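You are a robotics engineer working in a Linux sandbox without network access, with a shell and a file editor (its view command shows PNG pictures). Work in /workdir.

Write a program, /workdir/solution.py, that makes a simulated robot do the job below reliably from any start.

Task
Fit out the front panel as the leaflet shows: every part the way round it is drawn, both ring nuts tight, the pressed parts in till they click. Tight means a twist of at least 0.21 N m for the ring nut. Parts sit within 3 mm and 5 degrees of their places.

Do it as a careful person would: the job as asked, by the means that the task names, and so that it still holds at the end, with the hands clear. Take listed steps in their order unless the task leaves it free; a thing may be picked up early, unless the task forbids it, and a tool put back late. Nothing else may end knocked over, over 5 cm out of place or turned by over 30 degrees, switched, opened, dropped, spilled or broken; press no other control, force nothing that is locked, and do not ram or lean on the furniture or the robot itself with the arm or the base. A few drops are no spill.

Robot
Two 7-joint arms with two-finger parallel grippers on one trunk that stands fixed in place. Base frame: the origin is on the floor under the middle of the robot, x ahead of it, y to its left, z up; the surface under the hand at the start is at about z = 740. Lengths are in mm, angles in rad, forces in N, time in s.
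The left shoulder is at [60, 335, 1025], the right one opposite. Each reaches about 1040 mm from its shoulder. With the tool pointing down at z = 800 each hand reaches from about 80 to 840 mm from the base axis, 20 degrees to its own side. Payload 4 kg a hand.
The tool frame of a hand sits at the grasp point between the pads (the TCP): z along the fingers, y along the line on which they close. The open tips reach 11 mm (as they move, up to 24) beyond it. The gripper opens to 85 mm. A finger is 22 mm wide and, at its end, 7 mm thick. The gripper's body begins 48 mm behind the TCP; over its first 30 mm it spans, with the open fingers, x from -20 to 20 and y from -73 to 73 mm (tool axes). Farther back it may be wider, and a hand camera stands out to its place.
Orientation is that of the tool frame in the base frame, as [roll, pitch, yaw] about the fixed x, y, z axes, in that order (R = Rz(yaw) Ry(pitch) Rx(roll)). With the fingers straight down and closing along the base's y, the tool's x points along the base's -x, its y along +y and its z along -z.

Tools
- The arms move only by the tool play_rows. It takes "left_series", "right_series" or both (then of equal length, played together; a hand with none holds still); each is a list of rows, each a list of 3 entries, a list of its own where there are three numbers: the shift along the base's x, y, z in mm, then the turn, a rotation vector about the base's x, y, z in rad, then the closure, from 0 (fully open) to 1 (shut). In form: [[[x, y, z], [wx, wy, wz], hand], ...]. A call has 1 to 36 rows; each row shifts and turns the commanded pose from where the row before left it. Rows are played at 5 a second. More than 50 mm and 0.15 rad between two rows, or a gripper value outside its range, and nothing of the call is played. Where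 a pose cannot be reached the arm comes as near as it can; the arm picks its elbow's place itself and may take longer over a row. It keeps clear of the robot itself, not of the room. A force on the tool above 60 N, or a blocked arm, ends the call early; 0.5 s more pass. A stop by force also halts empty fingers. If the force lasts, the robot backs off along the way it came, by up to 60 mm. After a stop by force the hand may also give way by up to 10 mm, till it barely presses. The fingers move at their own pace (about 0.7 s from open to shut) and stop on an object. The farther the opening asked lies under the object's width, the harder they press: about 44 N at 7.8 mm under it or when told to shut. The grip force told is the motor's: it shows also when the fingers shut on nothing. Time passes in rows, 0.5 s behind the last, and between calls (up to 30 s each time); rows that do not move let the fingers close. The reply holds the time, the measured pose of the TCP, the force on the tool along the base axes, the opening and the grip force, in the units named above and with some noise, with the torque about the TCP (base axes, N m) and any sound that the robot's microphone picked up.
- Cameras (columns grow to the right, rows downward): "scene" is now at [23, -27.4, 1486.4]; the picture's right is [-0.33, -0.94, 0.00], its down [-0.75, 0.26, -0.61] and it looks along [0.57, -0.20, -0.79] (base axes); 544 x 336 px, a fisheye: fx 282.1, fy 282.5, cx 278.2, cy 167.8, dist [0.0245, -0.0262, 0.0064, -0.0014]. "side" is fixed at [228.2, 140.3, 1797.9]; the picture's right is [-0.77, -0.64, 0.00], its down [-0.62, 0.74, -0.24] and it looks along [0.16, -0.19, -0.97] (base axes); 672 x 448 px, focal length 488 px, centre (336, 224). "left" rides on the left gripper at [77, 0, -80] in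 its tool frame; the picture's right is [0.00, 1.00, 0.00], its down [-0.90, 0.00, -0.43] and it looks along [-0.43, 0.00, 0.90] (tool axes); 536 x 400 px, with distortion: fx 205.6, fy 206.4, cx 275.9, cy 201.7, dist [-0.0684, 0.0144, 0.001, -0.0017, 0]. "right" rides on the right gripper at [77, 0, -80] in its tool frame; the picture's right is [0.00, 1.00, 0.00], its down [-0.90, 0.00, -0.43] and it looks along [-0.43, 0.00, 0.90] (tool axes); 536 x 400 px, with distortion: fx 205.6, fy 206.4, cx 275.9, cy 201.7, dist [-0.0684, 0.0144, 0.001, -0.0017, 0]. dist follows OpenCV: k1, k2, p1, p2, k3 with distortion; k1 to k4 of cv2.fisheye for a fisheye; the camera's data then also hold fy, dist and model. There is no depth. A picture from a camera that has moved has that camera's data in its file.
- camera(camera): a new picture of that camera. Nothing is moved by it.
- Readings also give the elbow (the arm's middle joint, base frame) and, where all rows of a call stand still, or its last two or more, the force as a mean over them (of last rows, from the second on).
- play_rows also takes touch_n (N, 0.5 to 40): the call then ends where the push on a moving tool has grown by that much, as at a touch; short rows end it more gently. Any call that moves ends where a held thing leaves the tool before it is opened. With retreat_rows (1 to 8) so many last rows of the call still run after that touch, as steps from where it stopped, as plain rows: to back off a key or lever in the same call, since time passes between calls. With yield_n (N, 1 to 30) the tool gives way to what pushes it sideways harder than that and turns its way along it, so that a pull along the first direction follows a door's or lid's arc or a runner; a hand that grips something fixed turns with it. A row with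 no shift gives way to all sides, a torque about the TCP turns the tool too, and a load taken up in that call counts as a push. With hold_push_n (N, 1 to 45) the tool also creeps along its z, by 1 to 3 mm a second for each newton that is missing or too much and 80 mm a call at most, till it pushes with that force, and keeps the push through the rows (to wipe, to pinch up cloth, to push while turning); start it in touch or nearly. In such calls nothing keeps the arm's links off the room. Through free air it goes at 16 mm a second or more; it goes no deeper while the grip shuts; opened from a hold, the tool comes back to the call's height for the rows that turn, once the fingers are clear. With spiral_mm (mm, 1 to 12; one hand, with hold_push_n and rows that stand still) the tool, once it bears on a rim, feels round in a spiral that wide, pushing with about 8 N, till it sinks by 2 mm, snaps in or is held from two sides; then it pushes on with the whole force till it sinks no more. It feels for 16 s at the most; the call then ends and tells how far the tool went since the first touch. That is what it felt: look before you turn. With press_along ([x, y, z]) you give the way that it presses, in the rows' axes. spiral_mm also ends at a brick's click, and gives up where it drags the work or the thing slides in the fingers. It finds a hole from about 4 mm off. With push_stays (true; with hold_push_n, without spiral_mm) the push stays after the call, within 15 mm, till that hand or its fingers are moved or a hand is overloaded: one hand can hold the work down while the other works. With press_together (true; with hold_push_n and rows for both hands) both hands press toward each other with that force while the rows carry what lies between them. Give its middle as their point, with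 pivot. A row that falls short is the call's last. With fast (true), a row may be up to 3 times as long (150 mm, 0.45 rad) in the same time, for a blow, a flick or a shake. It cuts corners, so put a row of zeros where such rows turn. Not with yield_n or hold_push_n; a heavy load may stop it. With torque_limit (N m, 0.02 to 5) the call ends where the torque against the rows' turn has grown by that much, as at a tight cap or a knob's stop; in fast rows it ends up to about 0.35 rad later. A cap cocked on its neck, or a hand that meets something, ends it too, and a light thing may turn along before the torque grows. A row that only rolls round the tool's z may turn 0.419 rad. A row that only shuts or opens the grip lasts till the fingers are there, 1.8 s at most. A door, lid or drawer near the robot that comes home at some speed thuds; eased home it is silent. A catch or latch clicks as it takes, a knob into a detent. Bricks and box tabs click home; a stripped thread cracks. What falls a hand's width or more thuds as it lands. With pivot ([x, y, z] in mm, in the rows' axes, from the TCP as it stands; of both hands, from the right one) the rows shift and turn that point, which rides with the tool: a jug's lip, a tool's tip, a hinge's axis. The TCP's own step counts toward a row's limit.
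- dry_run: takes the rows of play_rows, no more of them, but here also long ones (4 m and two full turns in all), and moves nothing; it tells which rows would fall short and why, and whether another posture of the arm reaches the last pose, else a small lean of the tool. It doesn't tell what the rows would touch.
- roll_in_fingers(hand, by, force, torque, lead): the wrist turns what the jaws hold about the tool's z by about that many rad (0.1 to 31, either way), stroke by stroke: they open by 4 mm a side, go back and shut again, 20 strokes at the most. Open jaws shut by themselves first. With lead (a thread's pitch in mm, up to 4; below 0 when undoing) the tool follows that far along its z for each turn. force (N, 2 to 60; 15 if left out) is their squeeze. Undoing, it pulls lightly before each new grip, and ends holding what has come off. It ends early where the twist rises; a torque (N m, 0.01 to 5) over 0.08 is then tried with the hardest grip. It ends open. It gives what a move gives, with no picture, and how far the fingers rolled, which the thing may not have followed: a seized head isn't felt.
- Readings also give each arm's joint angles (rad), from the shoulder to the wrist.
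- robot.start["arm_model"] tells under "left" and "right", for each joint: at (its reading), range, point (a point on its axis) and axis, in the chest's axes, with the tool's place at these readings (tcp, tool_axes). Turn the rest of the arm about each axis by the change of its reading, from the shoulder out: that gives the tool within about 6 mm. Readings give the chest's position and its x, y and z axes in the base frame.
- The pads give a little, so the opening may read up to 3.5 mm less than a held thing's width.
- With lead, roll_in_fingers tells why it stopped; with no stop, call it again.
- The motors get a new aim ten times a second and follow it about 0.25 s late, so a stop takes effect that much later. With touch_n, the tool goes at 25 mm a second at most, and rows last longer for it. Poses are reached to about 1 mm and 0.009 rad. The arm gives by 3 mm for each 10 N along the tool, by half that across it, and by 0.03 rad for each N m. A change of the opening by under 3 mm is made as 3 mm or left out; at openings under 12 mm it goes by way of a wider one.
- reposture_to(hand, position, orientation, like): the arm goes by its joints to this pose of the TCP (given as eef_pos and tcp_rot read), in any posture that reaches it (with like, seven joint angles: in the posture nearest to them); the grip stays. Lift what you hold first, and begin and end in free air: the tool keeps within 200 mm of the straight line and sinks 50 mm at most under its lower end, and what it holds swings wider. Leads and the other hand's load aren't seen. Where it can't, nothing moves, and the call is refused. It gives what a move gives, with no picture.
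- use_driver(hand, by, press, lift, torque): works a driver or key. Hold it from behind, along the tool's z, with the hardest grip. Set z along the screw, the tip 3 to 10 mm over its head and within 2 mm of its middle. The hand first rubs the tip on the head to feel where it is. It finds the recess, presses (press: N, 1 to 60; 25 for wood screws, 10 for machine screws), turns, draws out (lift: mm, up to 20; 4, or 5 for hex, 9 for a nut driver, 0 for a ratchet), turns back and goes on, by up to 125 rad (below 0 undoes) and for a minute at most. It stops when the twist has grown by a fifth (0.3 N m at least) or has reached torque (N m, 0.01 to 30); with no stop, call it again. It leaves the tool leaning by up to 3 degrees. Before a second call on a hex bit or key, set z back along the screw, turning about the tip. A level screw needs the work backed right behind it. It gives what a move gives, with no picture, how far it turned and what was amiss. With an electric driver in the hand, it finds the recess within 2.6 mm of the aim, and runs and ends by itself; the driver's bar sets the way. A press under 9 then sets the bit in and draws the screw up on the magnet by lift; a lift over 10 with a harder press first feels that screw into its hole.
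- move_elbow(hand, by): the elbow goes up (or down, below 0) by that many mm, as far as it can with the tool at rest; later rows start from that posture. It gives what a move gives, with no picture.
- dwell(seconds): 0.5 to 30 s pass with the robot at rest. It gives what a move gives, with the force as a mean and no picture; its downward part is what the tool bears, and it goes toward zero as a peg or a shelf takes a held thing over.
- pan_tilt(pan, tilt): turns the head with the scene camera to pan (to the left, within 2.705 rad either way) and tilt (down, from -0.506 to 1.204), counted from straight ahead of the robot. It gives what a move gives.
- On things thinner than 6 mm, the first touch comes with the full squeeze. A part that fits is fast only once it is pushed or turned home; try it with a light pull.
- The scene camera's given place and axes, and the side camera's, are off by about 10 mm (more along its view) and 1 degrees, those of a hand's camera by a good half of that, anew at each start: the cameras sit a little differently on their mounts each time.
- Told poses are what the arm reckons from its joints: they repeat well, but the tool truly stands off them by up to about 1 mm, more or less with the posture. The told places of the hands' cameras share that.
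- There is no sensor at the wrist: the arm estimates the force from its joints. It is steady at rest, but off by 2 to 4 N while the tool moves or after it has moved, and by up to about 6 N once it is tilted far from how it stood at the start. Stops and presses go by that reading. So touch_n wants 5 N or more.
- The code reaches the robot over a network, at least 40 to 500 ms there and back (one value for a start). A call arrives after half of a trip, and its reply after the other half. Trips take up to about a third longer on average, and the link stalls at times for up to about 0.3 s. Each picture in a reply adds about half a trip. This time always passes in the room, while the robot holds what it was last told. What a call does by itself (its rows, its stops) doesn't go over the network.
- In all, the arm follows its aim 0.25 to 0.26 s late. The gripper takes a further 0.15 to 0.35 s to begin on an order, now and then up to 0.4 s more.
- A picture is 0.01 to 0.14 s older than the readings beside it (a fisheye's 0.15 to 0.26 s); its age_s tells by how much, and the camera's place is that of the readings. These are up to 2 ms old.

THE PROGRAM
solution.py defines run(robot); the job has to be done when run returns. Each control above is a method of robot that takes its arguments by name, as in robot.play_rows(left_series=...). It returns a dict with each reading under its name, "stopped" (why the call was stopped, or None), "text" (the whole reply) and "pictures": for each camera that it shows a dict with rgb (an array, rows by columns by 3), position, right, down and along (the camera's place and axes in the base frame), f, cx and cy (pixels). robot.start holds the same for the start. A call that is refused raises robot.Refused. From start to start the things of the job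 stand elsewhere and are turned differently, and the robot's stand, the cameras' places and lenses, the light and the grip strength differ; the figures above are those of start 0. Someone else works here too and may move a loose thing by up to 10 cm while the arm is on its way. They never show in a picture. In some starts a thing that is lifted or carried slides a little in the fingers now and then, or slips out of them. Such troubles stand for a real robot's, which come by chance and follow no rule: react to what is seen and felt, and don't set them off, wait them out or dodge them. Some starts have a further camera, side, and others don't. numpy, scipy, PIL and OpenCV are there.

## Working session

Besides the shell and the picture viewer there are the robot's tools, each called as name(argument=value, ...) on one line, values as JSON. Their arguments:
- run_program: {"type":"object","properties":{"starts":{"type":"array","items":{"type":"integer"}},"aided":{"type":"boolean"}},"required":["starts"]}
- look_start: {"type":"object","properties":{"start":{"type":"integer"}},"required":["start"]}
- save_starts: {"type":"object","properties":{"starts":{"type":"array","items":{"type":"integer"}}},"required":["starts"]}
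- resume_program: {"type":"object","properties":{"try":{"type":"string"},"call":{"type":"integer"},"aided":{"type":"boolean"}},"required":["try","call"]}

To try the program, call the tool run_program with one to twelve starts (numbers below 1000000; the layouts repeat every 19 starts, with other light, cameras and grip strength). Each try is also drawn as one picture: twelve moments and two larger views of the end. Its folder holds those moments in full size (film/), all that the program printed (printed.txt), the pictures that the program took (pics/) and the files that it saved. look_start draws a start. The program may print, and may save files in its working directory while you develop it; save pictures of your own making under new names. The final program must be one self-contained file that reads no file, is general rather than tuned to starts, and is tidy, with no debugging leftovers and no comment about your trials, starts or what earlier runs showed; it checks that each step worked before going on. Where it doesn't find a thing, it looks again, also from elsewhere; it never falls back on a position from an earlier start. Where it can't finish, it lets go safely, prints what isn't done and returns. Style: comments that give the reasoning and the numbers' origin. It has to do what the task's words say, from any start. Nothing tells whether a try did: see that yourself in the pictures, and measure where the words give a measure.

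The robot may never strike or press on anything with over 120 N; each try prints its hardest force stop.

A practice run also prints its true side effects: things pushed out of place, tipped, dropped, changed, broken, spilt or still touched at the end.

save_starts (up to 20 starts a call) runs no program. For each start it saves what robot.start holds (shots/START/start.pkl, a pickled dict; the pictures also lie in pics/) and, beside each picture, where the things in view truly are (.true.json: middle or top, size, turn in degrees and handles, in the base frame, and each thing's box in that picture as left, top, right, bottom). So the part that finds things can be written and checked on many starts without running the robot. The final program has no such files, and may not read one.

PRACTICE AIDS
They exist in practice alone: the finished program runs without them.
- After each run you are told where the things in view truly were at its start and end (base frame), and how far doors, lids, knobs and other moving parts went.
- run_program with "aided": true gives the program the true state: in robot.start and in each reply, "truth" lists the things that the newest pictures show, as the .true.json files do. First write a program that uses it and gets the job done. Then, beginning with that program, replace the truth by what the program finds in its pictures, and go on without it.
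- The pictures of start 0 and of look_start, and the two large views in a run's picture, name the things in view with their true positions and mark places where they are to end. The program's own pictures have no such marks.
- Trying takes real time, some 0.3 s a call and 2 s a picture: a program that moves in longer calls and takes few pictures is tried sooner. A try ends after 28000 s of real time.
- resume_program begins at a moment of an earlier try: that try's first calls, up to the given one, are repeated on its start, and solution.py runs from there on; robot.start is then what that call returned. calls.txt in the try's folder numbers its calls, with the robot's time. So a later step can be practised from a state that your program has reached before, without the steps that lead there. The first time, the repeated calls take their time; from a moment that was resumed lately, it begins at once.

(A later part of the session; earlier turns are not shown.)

```bash
cd /workdir && sed -n 420,480p src/h_job.py && cat src/f_arm.py
```

```text
        for _ in range(16):
            try:
                part = self.find(kind, seat)
                if part is None:
                    last = "it is nowhere to be seen"
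                    break
                if not in_place(part, seat):
                    self.advance(part, seat, failed)
                # A nut that is cocked on its thread would get tight while it still stands high.
                elif kind is NUT and not (tight and part.frame[2, 3] < seat[2] + 1.5):
                    tight = self.tighten(part, seat)
                else:
                    if kind.press:
                        self.press(part, seat)
                    self.loose.remove(part)
                    self.fitted.append(Part(kind, pose(seat)))
                    return
            except Trouble as trouble:
                last = trouble
                print(f"{kind.name}: {trouble}; looking again")
                self.recover(trouble)
        raise Trouble(f"{kind.name}: {last}")


def in_place(part, seat):
    """Whether it is in its hole or on its pin, upright and turned as drawn, well
    inside the task's 3 mm and 5 degrees; pressing takes it the rest of the way."""
    kind, off = part.kind, part.frame[:3, 3] - seat
    highest = max(kind.entry - 3.5, 0) if kind.press else kind.proud + 2.5
    return (length(off[:2]) < 2.2 and off[2] < highest and part.tilt < 10 * DEG
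            and (not kind.keyed or abs(heading(part.frame[:, 0])) < 2.4 * DEG))


def run(robot):
    job = Job(robot)
    try:
        job.find_bench()
        for arm in job.arms:
            job.park(arm)
        for arm in job.arms:
            job.calibrate(arm)
        for kind, seat in STEPS:
            job.do_step(kind, np.array(seat, float))
    except Trouble as trouble:
        print(f"Stopped: {trouble}")
    try:
        if job.busy:
            job.park(job.busy)
    except Trouble as trouble:
        print(f"The hand is clear of the work, but not parked: {trouble}")
    left = [kind.name for kind, _ in STEPS[len(job.fitted):]]
    print("Not done: " + ", ".join(left) if left else "The panel is fitted out.")


# --------------------------------------------------------------------------
# An arm. Lengths and joint senses are from robot.start["arm_model"], less its
# small side offsets: good to 2 cm, which does for choosing postures.
# --------------------------------------------------------------------------
UPPER_ARM, FOREARM, HAND = 420.8, 314.3, 309.5
SHOULDER = np.array([60.0, 330.0, 0.0])
FLIP = np.diag([-1.0, -1.0, 1.0])
OPEN = 85.0
# Room left at each joint's ends for the straight moves that follow a posture.
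# The forearm rolls by 2 rad at most: beyond that, the next posture would be
# nearer with the wrist bent the other way, and the hand would swing wide.
JOINT_ROOM = np.array([0.25, 0.15, 0.25, 0.04, 1.05, 0.1, 0.25])
# At a straight shoulder or wrist the neighbouring joints have no definite angles.
LEAST_BEND = 0.2
STOP_SPACING = np.array([0.7] * 6 + [1.3])


class Trouble(Exception):
    """A step went otherwise than planned: the job looks again and carries on from there."""


class Lost(Trouble):
    """The part is not in the fingers."""


class NoWay(Trouble):
    """The arm cannot get straight from its posture to the next."""


def pointing_down(yaw):
    """Tool axes with the fingers down and the camera on the side given by yaw."""
    return turn(Z * yaw) @ np.diag([1.0, -1.0, -1.0])


def three_joints(matrices):
    """The z-y-z angles of each matrix, the middle one above zero."""
    return np.stack([np.arctan2(matrices[:, 1, 2], matrices[:, 0, 2]),
                     np.arccos(np.clip(matrices[:, 2, 2], -1, 1)),
                     np.arctan2(matrices[:, 2, 1], -matrices[:, 2, 0])], 1)


class Arm:
    def __init__(self, robot, side):
        self.robot, self.side = robot, side
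        self.sign = 1 if side == "left" else -1
        self.senses = np.array([-self.sign, 1, self.sign, 1, self.sign, 1, self.sign])
        self.ranges = np.array(robot.start["arm_model"][side]["range"]).T
        self.shoulder = robot.start["chest position"] + SHOULDER * (1, self.sign, 1)
        # Each arm reckons its place a little differently, so each has its own
        # idea of the bench; `mount` is how its camera truly sits.
        self.bench = self.calibrated = self.mount = pose()
        self.clicks = 0
        self.read(robot.start)
        self.closure = 1 - min(self.opening / OPEN, 1)

    def read(self, reply):
        axes = Rotation.from_euler("xyz", reply[f"{self.side}_tcp_rot"]).as_matrix()
        self.told = pose(reply[f"{self.side}_eef_pos"], axes)
        self.joints = np.array(reply[f"{self.side}_joint angles"])
        self.opening = reply[f"{self.side}_grip_width"]
        self.force = np.array(reply[f"{self.side}_ft_force"])
        return self.listen(reply)

    def listen(self, reply):
        self.clicks += any(word in str(reply.get("heard")) for word in ("snap", "click"))
        return reply

    @property
    def tool(self):
        return inverse(self.bench) @ self.told

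    @property
    def home(self):
        """High in front of its own shoulder, where the other arm never comes."""
        return inverse(self.bench) @ pose(self.shoulder + (330, 40 * self.sign, 130), pointing_down(np.pi))

    def look(self):
        picture = self.listen(self.robot.camera(camera=self.side))["pictures"][self.side]
        return View(picture, inverse(self.bench) @ camera_pose(picture) @ self.mount,
                    [(gripper_shape(self.opening), self.tool)])

    def tools(self, joints):
        """The tool's pose for each row of joint angles."""
        angles = joints * self.senses
        upper = Rotation.from_euler("ZYZ", angles[:, :3])
        fore = upper * Rotation.from_rotvec(angles[:, 3:4] * Y)
        hand = fore * Rotation.from_euler("ZYZ", angles[:, 4:])
        tools = np.tile(pose(), (len(joints), 1, 1))
        tools[:, :3, :3] = hand.as_matrix() @ FLIP
        tools[:, :3, 3] = (self.shoulder + upper.apply(Z * UPPER_ARM) + fore.apply(Z * FOREARM)
                           + hand.apply(Z * HAND))
        return inverse(self.bench) @ tools

    def postures(self, tool, lift=0):
        """Joint angles that hold the tool there and let it rise by `lift`, and how
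        awkward each is. The elbow is tried all along its upper arc."""
        tool = self.bench @ tool
        wrist = tool[:3, 3] - HAND * tool[:3, 2]
        reach = wrist - self.shoulder
        nearest, farthest = (np.hypot(length(reach[:2]), height) for height in
                             (np.clip(0, reach[2], reach[2] + lift), abs(reach[2] + lift / 2) + lift / 2))
        if nearest < 255 or farthest > 725:
            return np.zeros((0, 7)), np.zeros(0)
        swing, line, span = np.arange(-80, 81, 10) * DEG, unit(reach), length(reach)
        top = unit(Z - line * line[2])
        around = np.outer(np.cos(swing), top) + np.outer(np.sin(swing), np.cross(top, line))
        bend = np.arccos((UPPER_ARM ** 2 + span ** 2 - FOREARM ** 2) / (2 * UPPER_ARM * span))
        upper = line * np.cos(bend) + around * np.sin(bend)
        elbow = self.shoulder + upper * UPPER_ARM
        fore = unit(wrist - elbow)
        hinge = unit(np.cross(upper, fore))
        first, second = (np.stack([np.cross(hinge, link), hinge, link], 2) for link in (upper, fore))
        fold = np.full((len(swing), 1), angle_between(upper[0], fore[0]))
        arm = np.hstack([three_joints(first), fold])
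        hand = three_joints(second.transpose(0, 2, 1) @ tool[:3, :3] @ FLIP)
        joints = self.senses * np.block([[arm, hand], [arm, wrapped(hand * (1, -1, 1) + (np.pi, 0, np.pi))]])
        room = np.minimum(joints - self.ranges[0], self.ranges[1] - joints) - JOINT_ROOM
        room[:, [1, 5]] = np.minimum(room[:, [1, 5]], abs(joints[:, [1, 5]]) - LEAST_BEND)
        # Elbow and forearm stay off the trunk and head, off the wall right of
        # the bench, and above the hand.
        trunk = np.min([np.linalg.norm((elbow + (wrist - elbow) * part)[:, :2], axis=1)
                        for part in (0, 0.5, 1)], 0)
        wall = apply(inverse(self.bench), elbow)[:, 1] - WALL
        free = np.tile((trunk > 230) & (wall > 110) & (elbow[:, 2] > tool[2, 3] + 180), 2)
        cost = (np.tile(0.6 * (swing - 0.2 * self.sign) ** 2, 2) + max(farthest - 680, 0) / 50
                + 4 * (np.maximum(0.3 - room, 0) ** 2).sum(1))
        good = free & (room > 0).all(1) & (abs(joints[:, 0]) < 2.2)
        return joints[good], cost[good]

    def strain(self, tool, lift=70):
        return self.postures(tool, lift)[1].min(initial=np.inf)

    def play(self, rows, **options):
        """Plays rows of (shift, turn) in bench axes. Tells whether a touch ended them."""
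        axes = self.bench[:3, :3]
        series = [[(axes @ shift).tolist(), (axes @ twist).tolist(), float(self.closure)]
                  for shift, twist in rows]
        return self.heed(self.robot.play_rows(**{f"{self.side}_series": series}, **options))

    def heed(self, reply):
        """Reads the reply to a move, and tells whether that ended early."""
        stopped = self.read(reply)["stopped"] or ""
        if "left the tool" in stopped and self.closure == 1:
            raise Lost("the part left the fingers")
        if "passed its limit" in stopped or "blocked" in stopped:
            raise Trouble(stopped)
        return bool(stopped)

    def pause(self, rows=1, **options):
        return self.play([(0 * Z, 0 * Z)] * rows, **options)

    def slide(self, shift, twist=0 * Z, step=20, **options):
        """A straight move in rows of `step` mm and at most 0.1 rad."""
        count = int(np.clip(np.ceil(max(length(shift) / step, length(twist) / 0.1)), 1, 36))
        return self.play([(shift / count, twist / count)] * count, **options)

    def line(self, target, share=1.0, **options):
        return self.slide(share * (target - self.tool)[:3, 3],
                          share * turn_of(target @ inverse(self.tool)), **options)

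    def off(self, target):
        """How far the tool is from a pose, in mm; a turn counts as at 40 mm from the TCP."""
        return max(length((target - self.tool)[:3, 3]),
                   40 * length(turn_of(target @ inverse(self.tool))))

    def feel(self, target, step=1.5):
        """Moves toward a pose till a touch, and tells of one. The estimate is off by up
        to 4 N in motion; at 1.5 mm a row, the late stop adds some 6 N to these 7."""
        return self.line(target, step=step, touch_n=7)

    def grip(self, opening):
        self.closure = 1 - np.clip(opening / OPEN, 0, 1)
        self.pause()

    def swing(self, target, joints):
        """Goes by the joints to a pose, in the posture given."""
        goal = self.bench @ target
        try:
            self.heed(self.robot.reposture_to(
                hand=self.side, position=goal[:3, 3].tolist(), like=joints.tolist(),
                orientation=Rotation.from_matrix(goal[:3, :3]).as_euler("xyz").tolist()))
        except self.robot.Refused:
            # The stops lie so close that a straight line takes much the same way.
            self.line(target)
        if self.off(target) > 10:
            raise NoWay("a move fell short")

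    def aloft(self, tool, level):
        """The pose lifted to a level, or as near to that as the arm reaches, and its postures."""
        for height in np.linspace(max(level - tool[2, 3], 0), 0, 4):
            joints = self.postures(raised(tool, height))[0]
            if len(joints):
                break
        return raised(tool, height), joints

    def stops(self, start, last, arch):
        """Postures from the present one to `last`, close enough for the arm to go plainly
        from each to the next, and bent so that the TCP runs from `start` along an arch."""
        count = 5 * (int((abs(last - self.joints) / STOP_SPACING).max()) + 1 + (arch > 0))
        joints = np.linspace(self.joints, last, count + 1)
        places = np.linspace(start[:3, 3], self.tools(last[None])[0, :3, 3], count + 1)
        places[:, 2] += arch * np.sin(np.linspace(0, np.pi, count + 1))
        for _ in range(3):
            nudges = joints[:, None] + np.vstack([np.zeros(7), 0.01 * np.eye(7)])
            reached = self.tools(nudges.reshape(-1, 7))[:, :3, 3].reshape(-1, 8, 3)
            slopes = (reached[:, 1:] - reached[:, :1]) / 0.01
            # Damped, as the slopes vanish where the arm is stretched.
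            pull = np.linalg.solve(slopes.transpose(0, 2, 1) @ slopes + 50 ** 2 * np.eye(3),
                                   (places - reached[:, 0])[..., None])
            joints = np.clip(joints + (slopes @ pull)[..., 0], *(self.ranges + [[0.03], [-0.03]]))
        # Every fifth will do, but none can be at a straight joint.
        bent, chosen = np.r_[np.flatnonzero(abs(joints[:, [1, 5]]).min(1) >= LEAST_BEND), count], [0]
        while chosen[-1] < count:
            ahead = bent[bent > chosen[-1]]
            chosen.append(ahead[ahead <= max(chosen[-1] + 5, ahead[0])][-1])
        return joints[chosen]

    def route(self, goal, work, clear):
        """The shortest clear way to over `goal`: the pose to rise to first, and the stops."""
        options, costs = self.postures(work)
        costs = costs + 0.08 * abs(options - self.joints).sum(1)
        routes = []
        for index in np.argsort(costs)[:8]:
            for level, arch in ((0, 0), (60, 0), (80, 0), (100, 0), (100, 60), (130, 60), (160, 130), (250, 100)):
                start, ends = self.aloft(self.tool, level)[0], self.aloft(goal, level)[1]
                if not len(ends):
                    continue
                stops = self.stops(start, ends[abs(ends - options[index]).sum(1).argmin()], arch)
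                path = self.tools(np.vstack([np.linspace(a, b, 8) for a, b in zip(stops, stops[1:])]))
                if clear(path):
                    way = np.linalg.norm(np.diff(path[:, :3, 3], axis=0), axis=1).sum()
                    routes.append((costs[index] + (way + 2 * level) / 600, start, stops[1:]))
                    break
        if not routes:
            raise NoWay("there is no clear way for the hand")
        return min(routes, key=lambda route: route[0])[1:]

    def cross(self, goal, work, points, relief):
        """Up, over by the joints and down to `goal`, keeping `points` of the tool clear."""
        def clear(path):
            # Any spot may hold a part that has been moved there: they are up to 28 mm high.
            return all(min(relief.room(tool, points, 16), apply(tool, points)[:, 2].min() - 28) > 9
                       for tool in path)

        options, costs = self.postures(work)
        if not len(costs):
            raise Trouble("a pose is out of reach")
        changes = abs(options - self.joints)
        shift, twist = (goal - self.tool)[:3, 3], turn_of(goal @ inverse(self.tool))
        if not (length(twist) < 0.1 and length(shift) < 130
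                and changes[(costs + 0.08 * changes.sum(1)).argmin()].max() < 0.7
                and clear(pose(shift * part) @ self.tool for part in np.linspace(0.1, 0.9, 9))):
            # As it rises the arm picks its own elbow, so the way is planned anew from there.
            for _ in range(3):
                start, stops = self.route(goal, work, clear)
                if self.off(start) < 3:
                    break
                self.line(start)
            for tool, joints in zip(self.tools(stops), stops):
                self.swing(tool, joints)
        if self.off(goal) > 3:
            self.line(goal)
```

```bash
cd /workdir && cat src/g_plans.py && cat dev/x6.py dev/log.py
```

```text
# --------------------------------------------------------------------------
# Planning one move of a part: which hand, which grip, and where to let go.
# A part that lies on its side is gripped aslant, so that a quarter turn about
# the closing line stands it up; one on its head takes two such turns.
# --------------------------------------------------------------------------
LEANS = np.array([0, 15, -15, 30, -30, 37, -37, 45, -45, 55, -55]) * DEG
STEEPEST = 58 * DEG  # beyond this the gripper's body meets the floor
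TIP_ROOM = 1.2  # under the fingertips: the arm is true to about 1 mm
RELEASE_GAP = 2.5
# Places of the fingertips about the part's head: sideways and downward.
OFFSETS = np.mgrid[-12:12.1:1.5, -8:14:0.6].reshape(2, -1).T


class Hold:
    """A line on which the fingers close, and what the pads should cover, in the part's axes.

    An exact hold takes the head squarely, so that the part's pose in the hand is
    known. A rough one takes it as it lies, to get it out of a tight spot.
    """

    def __init__(self, kind, line, exact):
        self.line, self.exact = line, exact
        if exact:
            self.width = 2 * (kind.half[0] if kind.round else abs(line[:2]) @ kind.half)
            self.contacts = np.array([Z * height + np.cross(line, Z) * side
                                      for height in np.linspace(*kind.head, 21)[1::2]
                                      for side in ((0,) if kind.round else (-5, 0, 5))])
            self.centre, self.cost = self.contacts.mean(0), 0
        else:
            points, along = kind.shape.points, kind.shape.points @ line
            ends = [points[abs(along - end) < 1] for end in (along.min(), along.max())]
            self.width, self.contacts = np.ptp(along), np.vstack(ends)
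            self.centre = (ends[0].mean(0) + ends[1].mean(0)) / 2
            # Taken askew, the part twists as the fingers shut.
            self.cost = 1.5 + 3 * abs(line[2]) * length(line[:2])


def holds(part, rough):
    kind, up = part.kind, part.frame[2, :3]
    around = [turn(Z * step * 15 * DEG) @ X for step in range(24)]
    lines = [turn(Z * heading(up)) @ line for line in around] if kind.round else around[::6]
    found = [Hold(kind, line, True) for line in lines if abs(line @ up) < 0.47]
    if rough:
        level = turn(Z * heading(part.frame[:, 2]))
        found += [Hold(kind, level @ line @ part.frame[:3, :3], False) for line in around]
    return [hold for hold in found if hold.width < OPEN - 12]


class Move:
    """`grasp` is the tool's pose in the part's frame. The part is let go `drop` over `goal`."""

    def __init__(self, part, purpose, arm, hold, opening, grasp, goal, drop, cost):
        self.part, self.purpose, self.arm, self.hold = part, purpose, arm, hold
        self.opening, self.grasp, self.goal, self.drop, self.cost = opening, grasp, goal, drop, cost

    def gripped(self):
        """The pads give by up to 3.5 mm; a roughly held part twists to any width."""
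        opening = self.arm.opening
        return -5 < opening - self.hold.width < 2.5 if self.hold.exact else opening > 4


class Planner:
    def __init__(self, arms, relief, seat, failed, shunned=None):
        """The first arm is the one at hand. `relief` lacks the part itself. `failed` lists
        (arm, tool pose) of grips that went wrong. Nothing is put near the part `shunned`."""
        self.arms, self.relief, self.seat, self.failed, self.shunned = arms, relief, seat, failed, shunned
        self.strains, self.prospects = {}, {}

    def plan(self, part, look_ahead=True):
        """The move that gets the part farthest, or None."""
        purpose = "lay" if part.tilt > 125 * DEG else "stand" if part.kind.keyed and part.tilt > 7 * DEG else "fit"
        move = self.cheapest(part, purpose, look_ahead and purpose == "lay")
        # Where the grips are all awkward, or have failed, it is first taken to a better spot.
        if look_ahead and (not move or move.cost > 4.5):
            move = self.cheapest(part, "shift", True) or move
        return move

    def strain(self, arm, tool):
        key = arm, tuple(np.round(tool[:3] * (8, 8, 8, 0.1)).ravel())
        if key not in self.strains:
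            self.strains[key] = arm.strain(tool)
        return self.strains[key]

    def free_spots(self, part):
        """Three spots of bare board with room all round, near the part."""
        room = cv2.distanceTransform(np.uint8(self.relief.heights == 0), cv2.DIST_L2, 5)
        spots = grid(-30 * X, (110, 280), 10).reshape(-1, 3)
        room = room[cell_of(spots)] - part.kind.shape.radius
        scores = np.minimum(room, 40) - 0.04 * np.linalg.norm(spots - part.middle, axis=1)
        scores[room < 12] = -np.inf
        if self.shunned:
            scores[np.linalg.norm(spots - self.shunned.middle, axis=1) < 130] = -np.inf
        chosen = []
        while len(chosen) < 3 and scores.max() > -np.inf:
            chosen.append(spots[scores.argmax()])
            scores[np.linalg.norm(spots - chosen[-1], axis=1) < 90] = -np.inf
        return chosen

    def goals(self, part, purpose, hold, spots):
        """Poses to bring the part to, each with a cost."""
        kind = part.kind
        if purpose == "fit":
            return [(pose(self.seat, turn(Z * yaw * DEG)), 0)
                    for yaw in range(0, 1 if kind.keyed else 360, 15)]
        ups = {"stand": [Z], "lay": [np.cross(hold.line, Z), np.cross(Z, hold.line)],
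               "shift": [part.frame[2, :3]]}[purpose]
        attitudes = [Part(kind, kind.resting(up, 0, 0 * Z)).settled()[:3, :3] for up in ups]
        goals = []
        for axes, (rank, spot), yaw in itertools.product(attitudes, enumerate(spots), range(0, 360, 30)):
            goal, cost = kind.lying(turn(Z * yaw * DEG) @ axes, spot), 0.25 * rank
            if abs(goal[2, 2]) < 0.5:
                # Laid on its side, it has to be within easy reach from beyond its head.
                ahead = heading(-goal[:, 2])
                tool = pose(spot + Z * 20, turn(Z * ahead) @ turn(-Y * 55 * DEG) @ pointing_down(0))
                cost += min(3, *(self.strain(arm, tool) for arm in self.arms))
            goals.append((goal, cost))
        return goals

    def cheapest(self, part, purpose, look_ahead):
        """Tries the grips and goals in the order of what they cost at the least."""
        up, spots = part.frame[2, :3], [] if purpose == "fit" else self.free_spots(part)
        choices = []
        for hold in holds(part, rough=purpose == "shift"):
            goals = self.goals(part, purpose, hold, spots) if purpose == "lay" or not choices else goals
            down = unit(hold.line * (hold.line @ up) - up)
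            for lean in LEANS[:5 if purpose == "shift" else None]:
                along = turn(hold.line * lean) @ down
                tips = pose(hold.centre, np.array([np.cross(hold.line, along), hold.line, along]).T)
                start = part.frame @ tips
                for rank, arm in enumerate(self.arms):
                    cost = (hold.cost + 2 * abs(hold.line @ up) + 0.8 * lean ** 2 + 0.4 * rank
                            + self.strain(arm, start @ pose(-Z * 20))
                            + sum(2 * (side is arm and tool[:3, :3].ravel() @ start[:3, :3].ravel() > 2.85)
                                  for side, tool in self.failed))
                    for goal, extra in goals if cost < np.inf else []:
                        end = goal @ tips
                        slant = np.arccos(np.clip(-end[2, 2], -1, 1))
                        if slant < STEEPEST:
                            turned = 3 - end[:3, :3].ravel() @ start[:3, :3].ravel()
                            choices.append((cost + extra + 1.1 * slant ** 2 + 0.06 * turned,
                                            arm, hold, tips, down, goal))
        best, picks = None, {}
        for cost, arm, hold, tips, down, goal in sorted(choices, key=lambda choice: choice[0]):
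            if best and cost >= best.cost:
                break
            if id(tips) not in picks:
                picks[id(tips)] = self.ways_to_pick(part, hold, tips, down)
            if not picks[id(tips)]:
                continue
            cost += self.strain(arm, goal @ tips @ pose(-Z * 20))
            for opening, grasp, shifts, costs in picks[id(tips)]:
                if best and cost + costs.min() >= best.cost or cost == np.inf:
                    continue
                move = self.way_to_leave(Move(part, purpose, arm, hold, opening, grasp, goal, 0, cost),
                                         shifts, costs)
                if move and (not best or move.cost < best.cost) and (not look_ahead or self.leads_on(move)):
                    best = move
        return best

    def ways_to_pick(self, part, hold, tips, down):
        """For a wide and a narrow opening: the shifts of this grip with which the
        pads cover enough of the part and the fingers are clear, and their costs."""
        shifts = OFFSETS @ np.array([np.cross(hold.line, down), down])
        x, _, z = np.moveaxis(apply(inverse(tips), hold.contacts - shifts[:, None]), -1, 0)
        cover = np.clip((np.minimum(11 - abs(x), -z) - 0.5) / 2, 0, 1).mean(1)
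        costs = 3 * np.maximum(0.65 - cover, 0) + 0.02 * abs(x.mean(1))
        enough = cover > (0.33 if hold.exact else 0.6)
        shifts, costs = shifts[enough], costs[enough]
        grasp, ways = tips @ pose(-Z * tip_reach(hold.width)), []
        for gap, extra in ((5, 0), (RELEASE_GAP, 0.7)):
            opening = round(hold.width + 2 * gap)
            fingers = hand_points(round(hold.width), opening)[0]
            room = np.min([self.relief.room(part.frame @ pose(-down * back) @ grasp, fingers, 2,
                                            shifts @ part.frame[:3, :3].T)
                           for back in ((0,) if down @ part.frame[2, :3] < -0.99 else (0, 8, 16))], 0)
            clear = room > TIP_ROOM
            if clear.any():
                ways.append((opening, grasp, shifts[clear],
                             (costs + extra + 0.15 * np.maximum(2.4 - room, 0))[clear]))
        return ways

    def way_to_leave(self, move, shifts, costs):
        """Completes the move with the best of these shifts that also leaves room at its goal."""
        kind, width = move.part.kind, round(move.hold.width)
        leaving = hand_points(width, width + 2 * RELEASE_GAP)
        room = self.relief.room(move.goal @ move.grasp, leaving[0], 2, shifts @ move.goal[:3, :3].T)
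        drops = np.maximum(TIP_ROOM - room, 0)
        # A plain part finds its way from 5.5 mm inside its hole. A keyed one is
        # taken all the way, and no loose part falls more than 6 mm.
        most = 6 if move.purpose != "fit" else 0.5 if kind.keyed else kind.entry - 5.5
        costs = np.where(drops <= most, costs + 0.1 * drops + 0.1 * np.maximum(2.4 - room, 0) * (drops == 0), np.inf)
        index = costs.argmin()
        move.grasp, move.drop = pose(shifts[index]) @ move.grasp, drops[index]
        move.cost += costs[index]
        for frame, (fingers, body) in ((move.part.frame, hand_points(width, move.opening)),
                                       (raised(move.goal, move.drop), leaving)):
            tool = frame @ move.grasp
            if (move.cost == np.inf or self.relief.room(tool, body, 3) < 2
                    or apply(tool, body)[:, 1].min() < WALL + 40 or move.arm.strain(tool) == np.inf):
                return None
            move.cost += 0.3 * (self.relief.room(tool, fingers, 4) < 0.5) + (self.relief.room(tool, body, 7) < 4)
        return move

    def leads_on(self, move):
        key = move.goal.round(1).tobytes()
        if key not in self.prospects:
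            onward = Planner(self.arms, self.relief, self.seat, [])
            after = onward.plan(Part(move.part.kind, move.goal), look_ahead=False)
            self.prospects[key] = after and after.cost < 4
        return self.prospects[key]

    def way_to_drag(self, part):
        """For a part that no grip reaches, as under the plate's edge: an arm, the pose that
        has its shut fingertips on the part, and a stroke that draws that into the open."""
        shape, eye = part.kind.shape, part.middle + Z * 500
        drawing = Drawing(eye, unit(grid(part.middle, shape.radius, 2) - eye), [(shape, part.frame)])
        top = (eye + drawing.rays * drawing.depth[:, None])[drawing.depth < FAR]
        level = np.uint8(abs(self.relief.heights - apply(part.frame, shape.points)[:, 2].min()) < 4)
        room = cv2.distanceTransform(level, cv2.DIST_L2, 5) - cv2.distanceTransform(1 - level, cv2.DIST_L2, 5)
        shares, strokes = np.linspace(0, 1, 6), []
        for angle in range(0, 360, 15):
            stroke = 30 * turn(Z * angle * DEG) @ X
            rooms = [room[cell_of(top + share * stroke)].min() for share in shares]
            if min(rooms) > rooms[0] - 1.5 and rooms[-1] > rooms[0] + 4:
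                strokes.append((rooms[-1], stroke))
        points, touches = np.vstack(hand_points(0)), []
        for yaw, spot in itertools.product(range(0, 360, 15), grid(part.middle, 18, 2).reshape(-1, 3)):
            axes = pointing_down(yaw * DEG)
            # The shut tips cover 22 by 15 mm, less a margin.
            heights = top[(abs((top - spot) @ axes[:, :2]) < (9.5, 6)).all(1), 2]
            if len(heights) > 2:
                tool = pose((*spot[:2], heights.max() + tip_reach(0)), axes)
                if self.relief.room(tool, points, 2) > 3:
                    touches.append((len(heights), tool))
        for _, stroke in sorted(strokes, key=lambda entry: -entry[0]):
            for _, tool in sorted(touches, key=lambda entry: -entry[0]):
                if self.relief.room(tool, points, 2, np.outer(shares, stroke)).min() > 3:
                    arm = min(self.arms, key=lambda arm: self.strain(arm, tool))
                    if max(self.strain(arm, tool), self.strain(arm, pose(stroke) @ tool)) < np.inf:
                        return arm, tool, stroke
        raise Trouble("no grip reaches it")

np.set_printoptions(suppress=True,precision=1,linewidth=200)
_run=run
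def run(robot):
    robot=Logged(robot); T0=_time.process_time(); st={'P':None,'truth':[]}
    def now(): return '[%4.0f %4.0f c%d]'%(st.get('t',0),_time.process_time()-T0,robot._n)
    def wrap(cls,name,after=None,before=None):
        f=getattr(cls,name)
        def g(s,*a,**k):
            b=before(s,*a,**k) if before else None
            r=f(s,*a,**k)
            if 't' in getattr(robot,'last',{}): st['t']=robot.last['t']
            if after: after(s,r,b,*a,**k)
            return r
        setattr(cls,name,g)
    def true(part):
        tr=st['truth']; c=[t for t in tr if t['name']==part.kind.name]
        if not c or st['P'] is None: return ''
        t=min(c,key=lambda t:length(np.array(t['centre'])-st['P']-part.middle))
        return ' TRUE d%s tilt %s yaw %s'%(part.middle-(np.array(t['centre'])-st['P']),t['tilt'],t['yaw']+90)
    def show(p): return '%s at %s tilt %.0f yaw %.1f b %.2f'%(p.kind.name,p.frame[:3,3] if p.tilt<.2 else p.middle,p.tilt/DEG,heading(p.frame[:,0])/DEG,p.belief)+true(p)
    def looked(arm,v,b):
        st['truth']=robot.last.get('truth') or []
        for t in st['truth']:
            if t['name']=='panel plate': st['P']=np.r_[t['centre'][:2],755.]
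    wrap(Arm,'look',looked)
    def joblook(job,v,b,arm,over_plate=False):
        e=inverse(arm.bench)@arm.calibrated; st['reg']=(apply(e,arm.tool[:3,3])-arm.tool[:3,3])
        robot.note('view',tag='job',side=arm.side,frame=v.frame,tool=v.hand[0][1],opening=arm.opening,parts=[(p.kind.name,p.frame) for p in job.fitted+job.loose],held=job.held and (job.held.part.kind.name,job.held.grasp),step=len(job.fitted),why=st.get('why'))
    wrap(Job,'look',joblook)
    def why(w): return lambda *a,**k: st.update(why=w)
    wrap(Job,'calibrate',lambda j,r,b,arm:(print(now(),'cal',arm.side,arm.bench[:3,3],'yaw %.2f'%(turn_of(arm.bench)[2]/DEG),arm.mount[:3,3],turn_of(arm.mount)*1000),robot.note('cal',side=arm.side,bench=arm.bench,mount=arm.mount)))
    wrap(Job,'survey',lambda j,r,b:print(now(),'survey',len(j.loose),'missing',[k.name for k in Counter(k for k,_ in STEPS)-Counter(p.kind for p in j.loose+j.fitted)],'extra',[k.name for k in Counter(p.kind for p in j.loose+j.fitted)-Counter(k for k,_ in STEPS)]),why('survey'))
    wrap(Job,'find',lambda j,p,b,*a:print(now(),'see',p and show(p)),why('find'))
    wrap(Job,'drag',None,lambda j,p,a,t,s:print(now(),'  drag',a.side,t[:3,3],s))
    def tell(j,m):
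        st['why']='pick'; a=m.part.frame@m.grasp; b=m.goal@m.grasp; f=lambda t:'%.0f/%.0f'%(np.arccos(-t[2,2].clip(-1,1))/DEG,heading(t[:,0])/DEG)
        print(now(),'  %s %s %s o%d %s>%s drop %.1f cost %.2f %s'%(m.purpose,m.arm.side[0],'' if m.hold.exact else 'ROUGH',m.opening,f(a),f(b),m.drop,m.cost,m.goal[:2,3].round() if m.purpose!='fit' else ''))
        return m.part.middle
    wrap(Job,'pick',lambda j,r,b,m:print(now(),'  picked: refit',m.part.middle-b,'w %.1f/%.1f'%(m.arm.opening,m.hold.width)),tell)
    def held(j,r,b,m):
        mid=m.part.kind.shape.middle; d=apply(inverse(m.grasp),mid)-apply(inverse(b),mid); p=Part(m.part.kind,m.arm.tool@inverse(m.grasp))
        print(now(),'  held d',d,'turn',turn_of(inverse(m.grasp)@b)/DEG,'reg',st['reg'],true(p))
    wrap(Job,'check_hold',held,lambda j,m:(st.update(why='held'),m.grasp)[1])
    def pause(arm,r,b,rows=1,**k):
        if 'spiral_mm' in k: print(now(),'  spiral',(arm.tool-b)[:3,3],robot.last['stopped'])
        elif 'hold_push_n' in k: st.setdefault('push',[]).append('%d:%.1f%s'%(k['hold_push_n'],arm.tool[2,3]+arm.tool[2,2]*tip_reach(arm.opening),'*' if robot.last.get('heard') else ''))
    wrap(Arm,'pause',pause,lambda arm,*a,**k:arm.tool)
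    wrap(Job,'let_go',None,lambda j,f:print(now(),'  let go at',(j.held.arm.tool@inverse(j.held.grasp)-j.held.goal)[:3,3],'F',j.held.arm.force))
    wrap(Job,'press',lambda j,r,b,*a:print(now(),'  pressed',' '.join(st.pop('push',[]))),why('press'))
    wrap(Job,'tighten',lambda j,r,b,*a:print(now(),'  tight',r),why('tighten'))
    if SKIP:
        ds=Job.do_step; cnt=[0]
        def do_step(j,kind,seat):
            cnt[0]+=1
            if cnt[0]<=SKIP[0]: j.fitted.append(Part(kind,pose(seat)))
            elif cnt[0]<=SKIP[1]: ds(j,kind,seat)
            else: raise Trouble('enough')
        Job.do_step=do_step
    import io,contextlib,sys
    class Tee:
        def __init__(s): s.f=open('trace.txt','w'); s.keep=[]; s.b=''
        def write(s,t):
            s.f.write(t); s.f.flush(); s.b+=t
            while '\n' in s.b:
                l,s.b=s.b.split('\n',1)
                if l[:1]!='[': s.keep.append(l[:90])
        def flush(s): pass
    tee=Tee()
    try:
        with contextlib.redirect_stdout(tee): _run(robot)
    finally: print('\n'.join(tee.keep[-7:]),len(tee.keep),now())
import pickle as _pk, time as _time
def _pack(rep):
    rep=dict(rep)
    if rep.get('pictures'): rep['pictures']={c:{**p,'rgb':cv2.imencode('.jpg',np.ascontiguousarray(np.asarray(p['rgb'])[:,:,::-1]),[cv2.IMWRITE_JPEG_QUALITY,96,cv2.IMWRITE_JPEG_SAMPLING_FACTOR,cv2.IMWRITE_JPEG_SAMPLING_FACTOR_444])[1],'bgr':True} for c,p in rep['pictures'].items()}
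    return rep
class Logged:
    def __init__(s,robot):
        s._r=robot; s.start=robot.start; s.Refused=robot.Refused; s._f=open('log.pkl','wb'); s._n=0
        _pk.dump(('start',{},_pack(robot.start)),s._f); s._f.flush()
    def note(s,name,**k):
        _pk.dump(('note',name,k),s._f); s._f.flush()
    def __getattr__(s,name):
        def call(**k):
            try: rep=getattr(s._r,name)(**k)
            except s._r.Refused as e:
                print('[ REFUSED',s._n,name,e); _pk.dump(('refused',k,{'text':str(e)}),s._f); raise
            s._n+=1; s.last=rep
            if s._f.tell()>30e6: s._f.close(); s._f=open('log_%05d.pkl'%s._n,'wb')
            _pk.dump((name,k,_pack(rep)),s._f); s._f.flush()
            return rep
        return call
```

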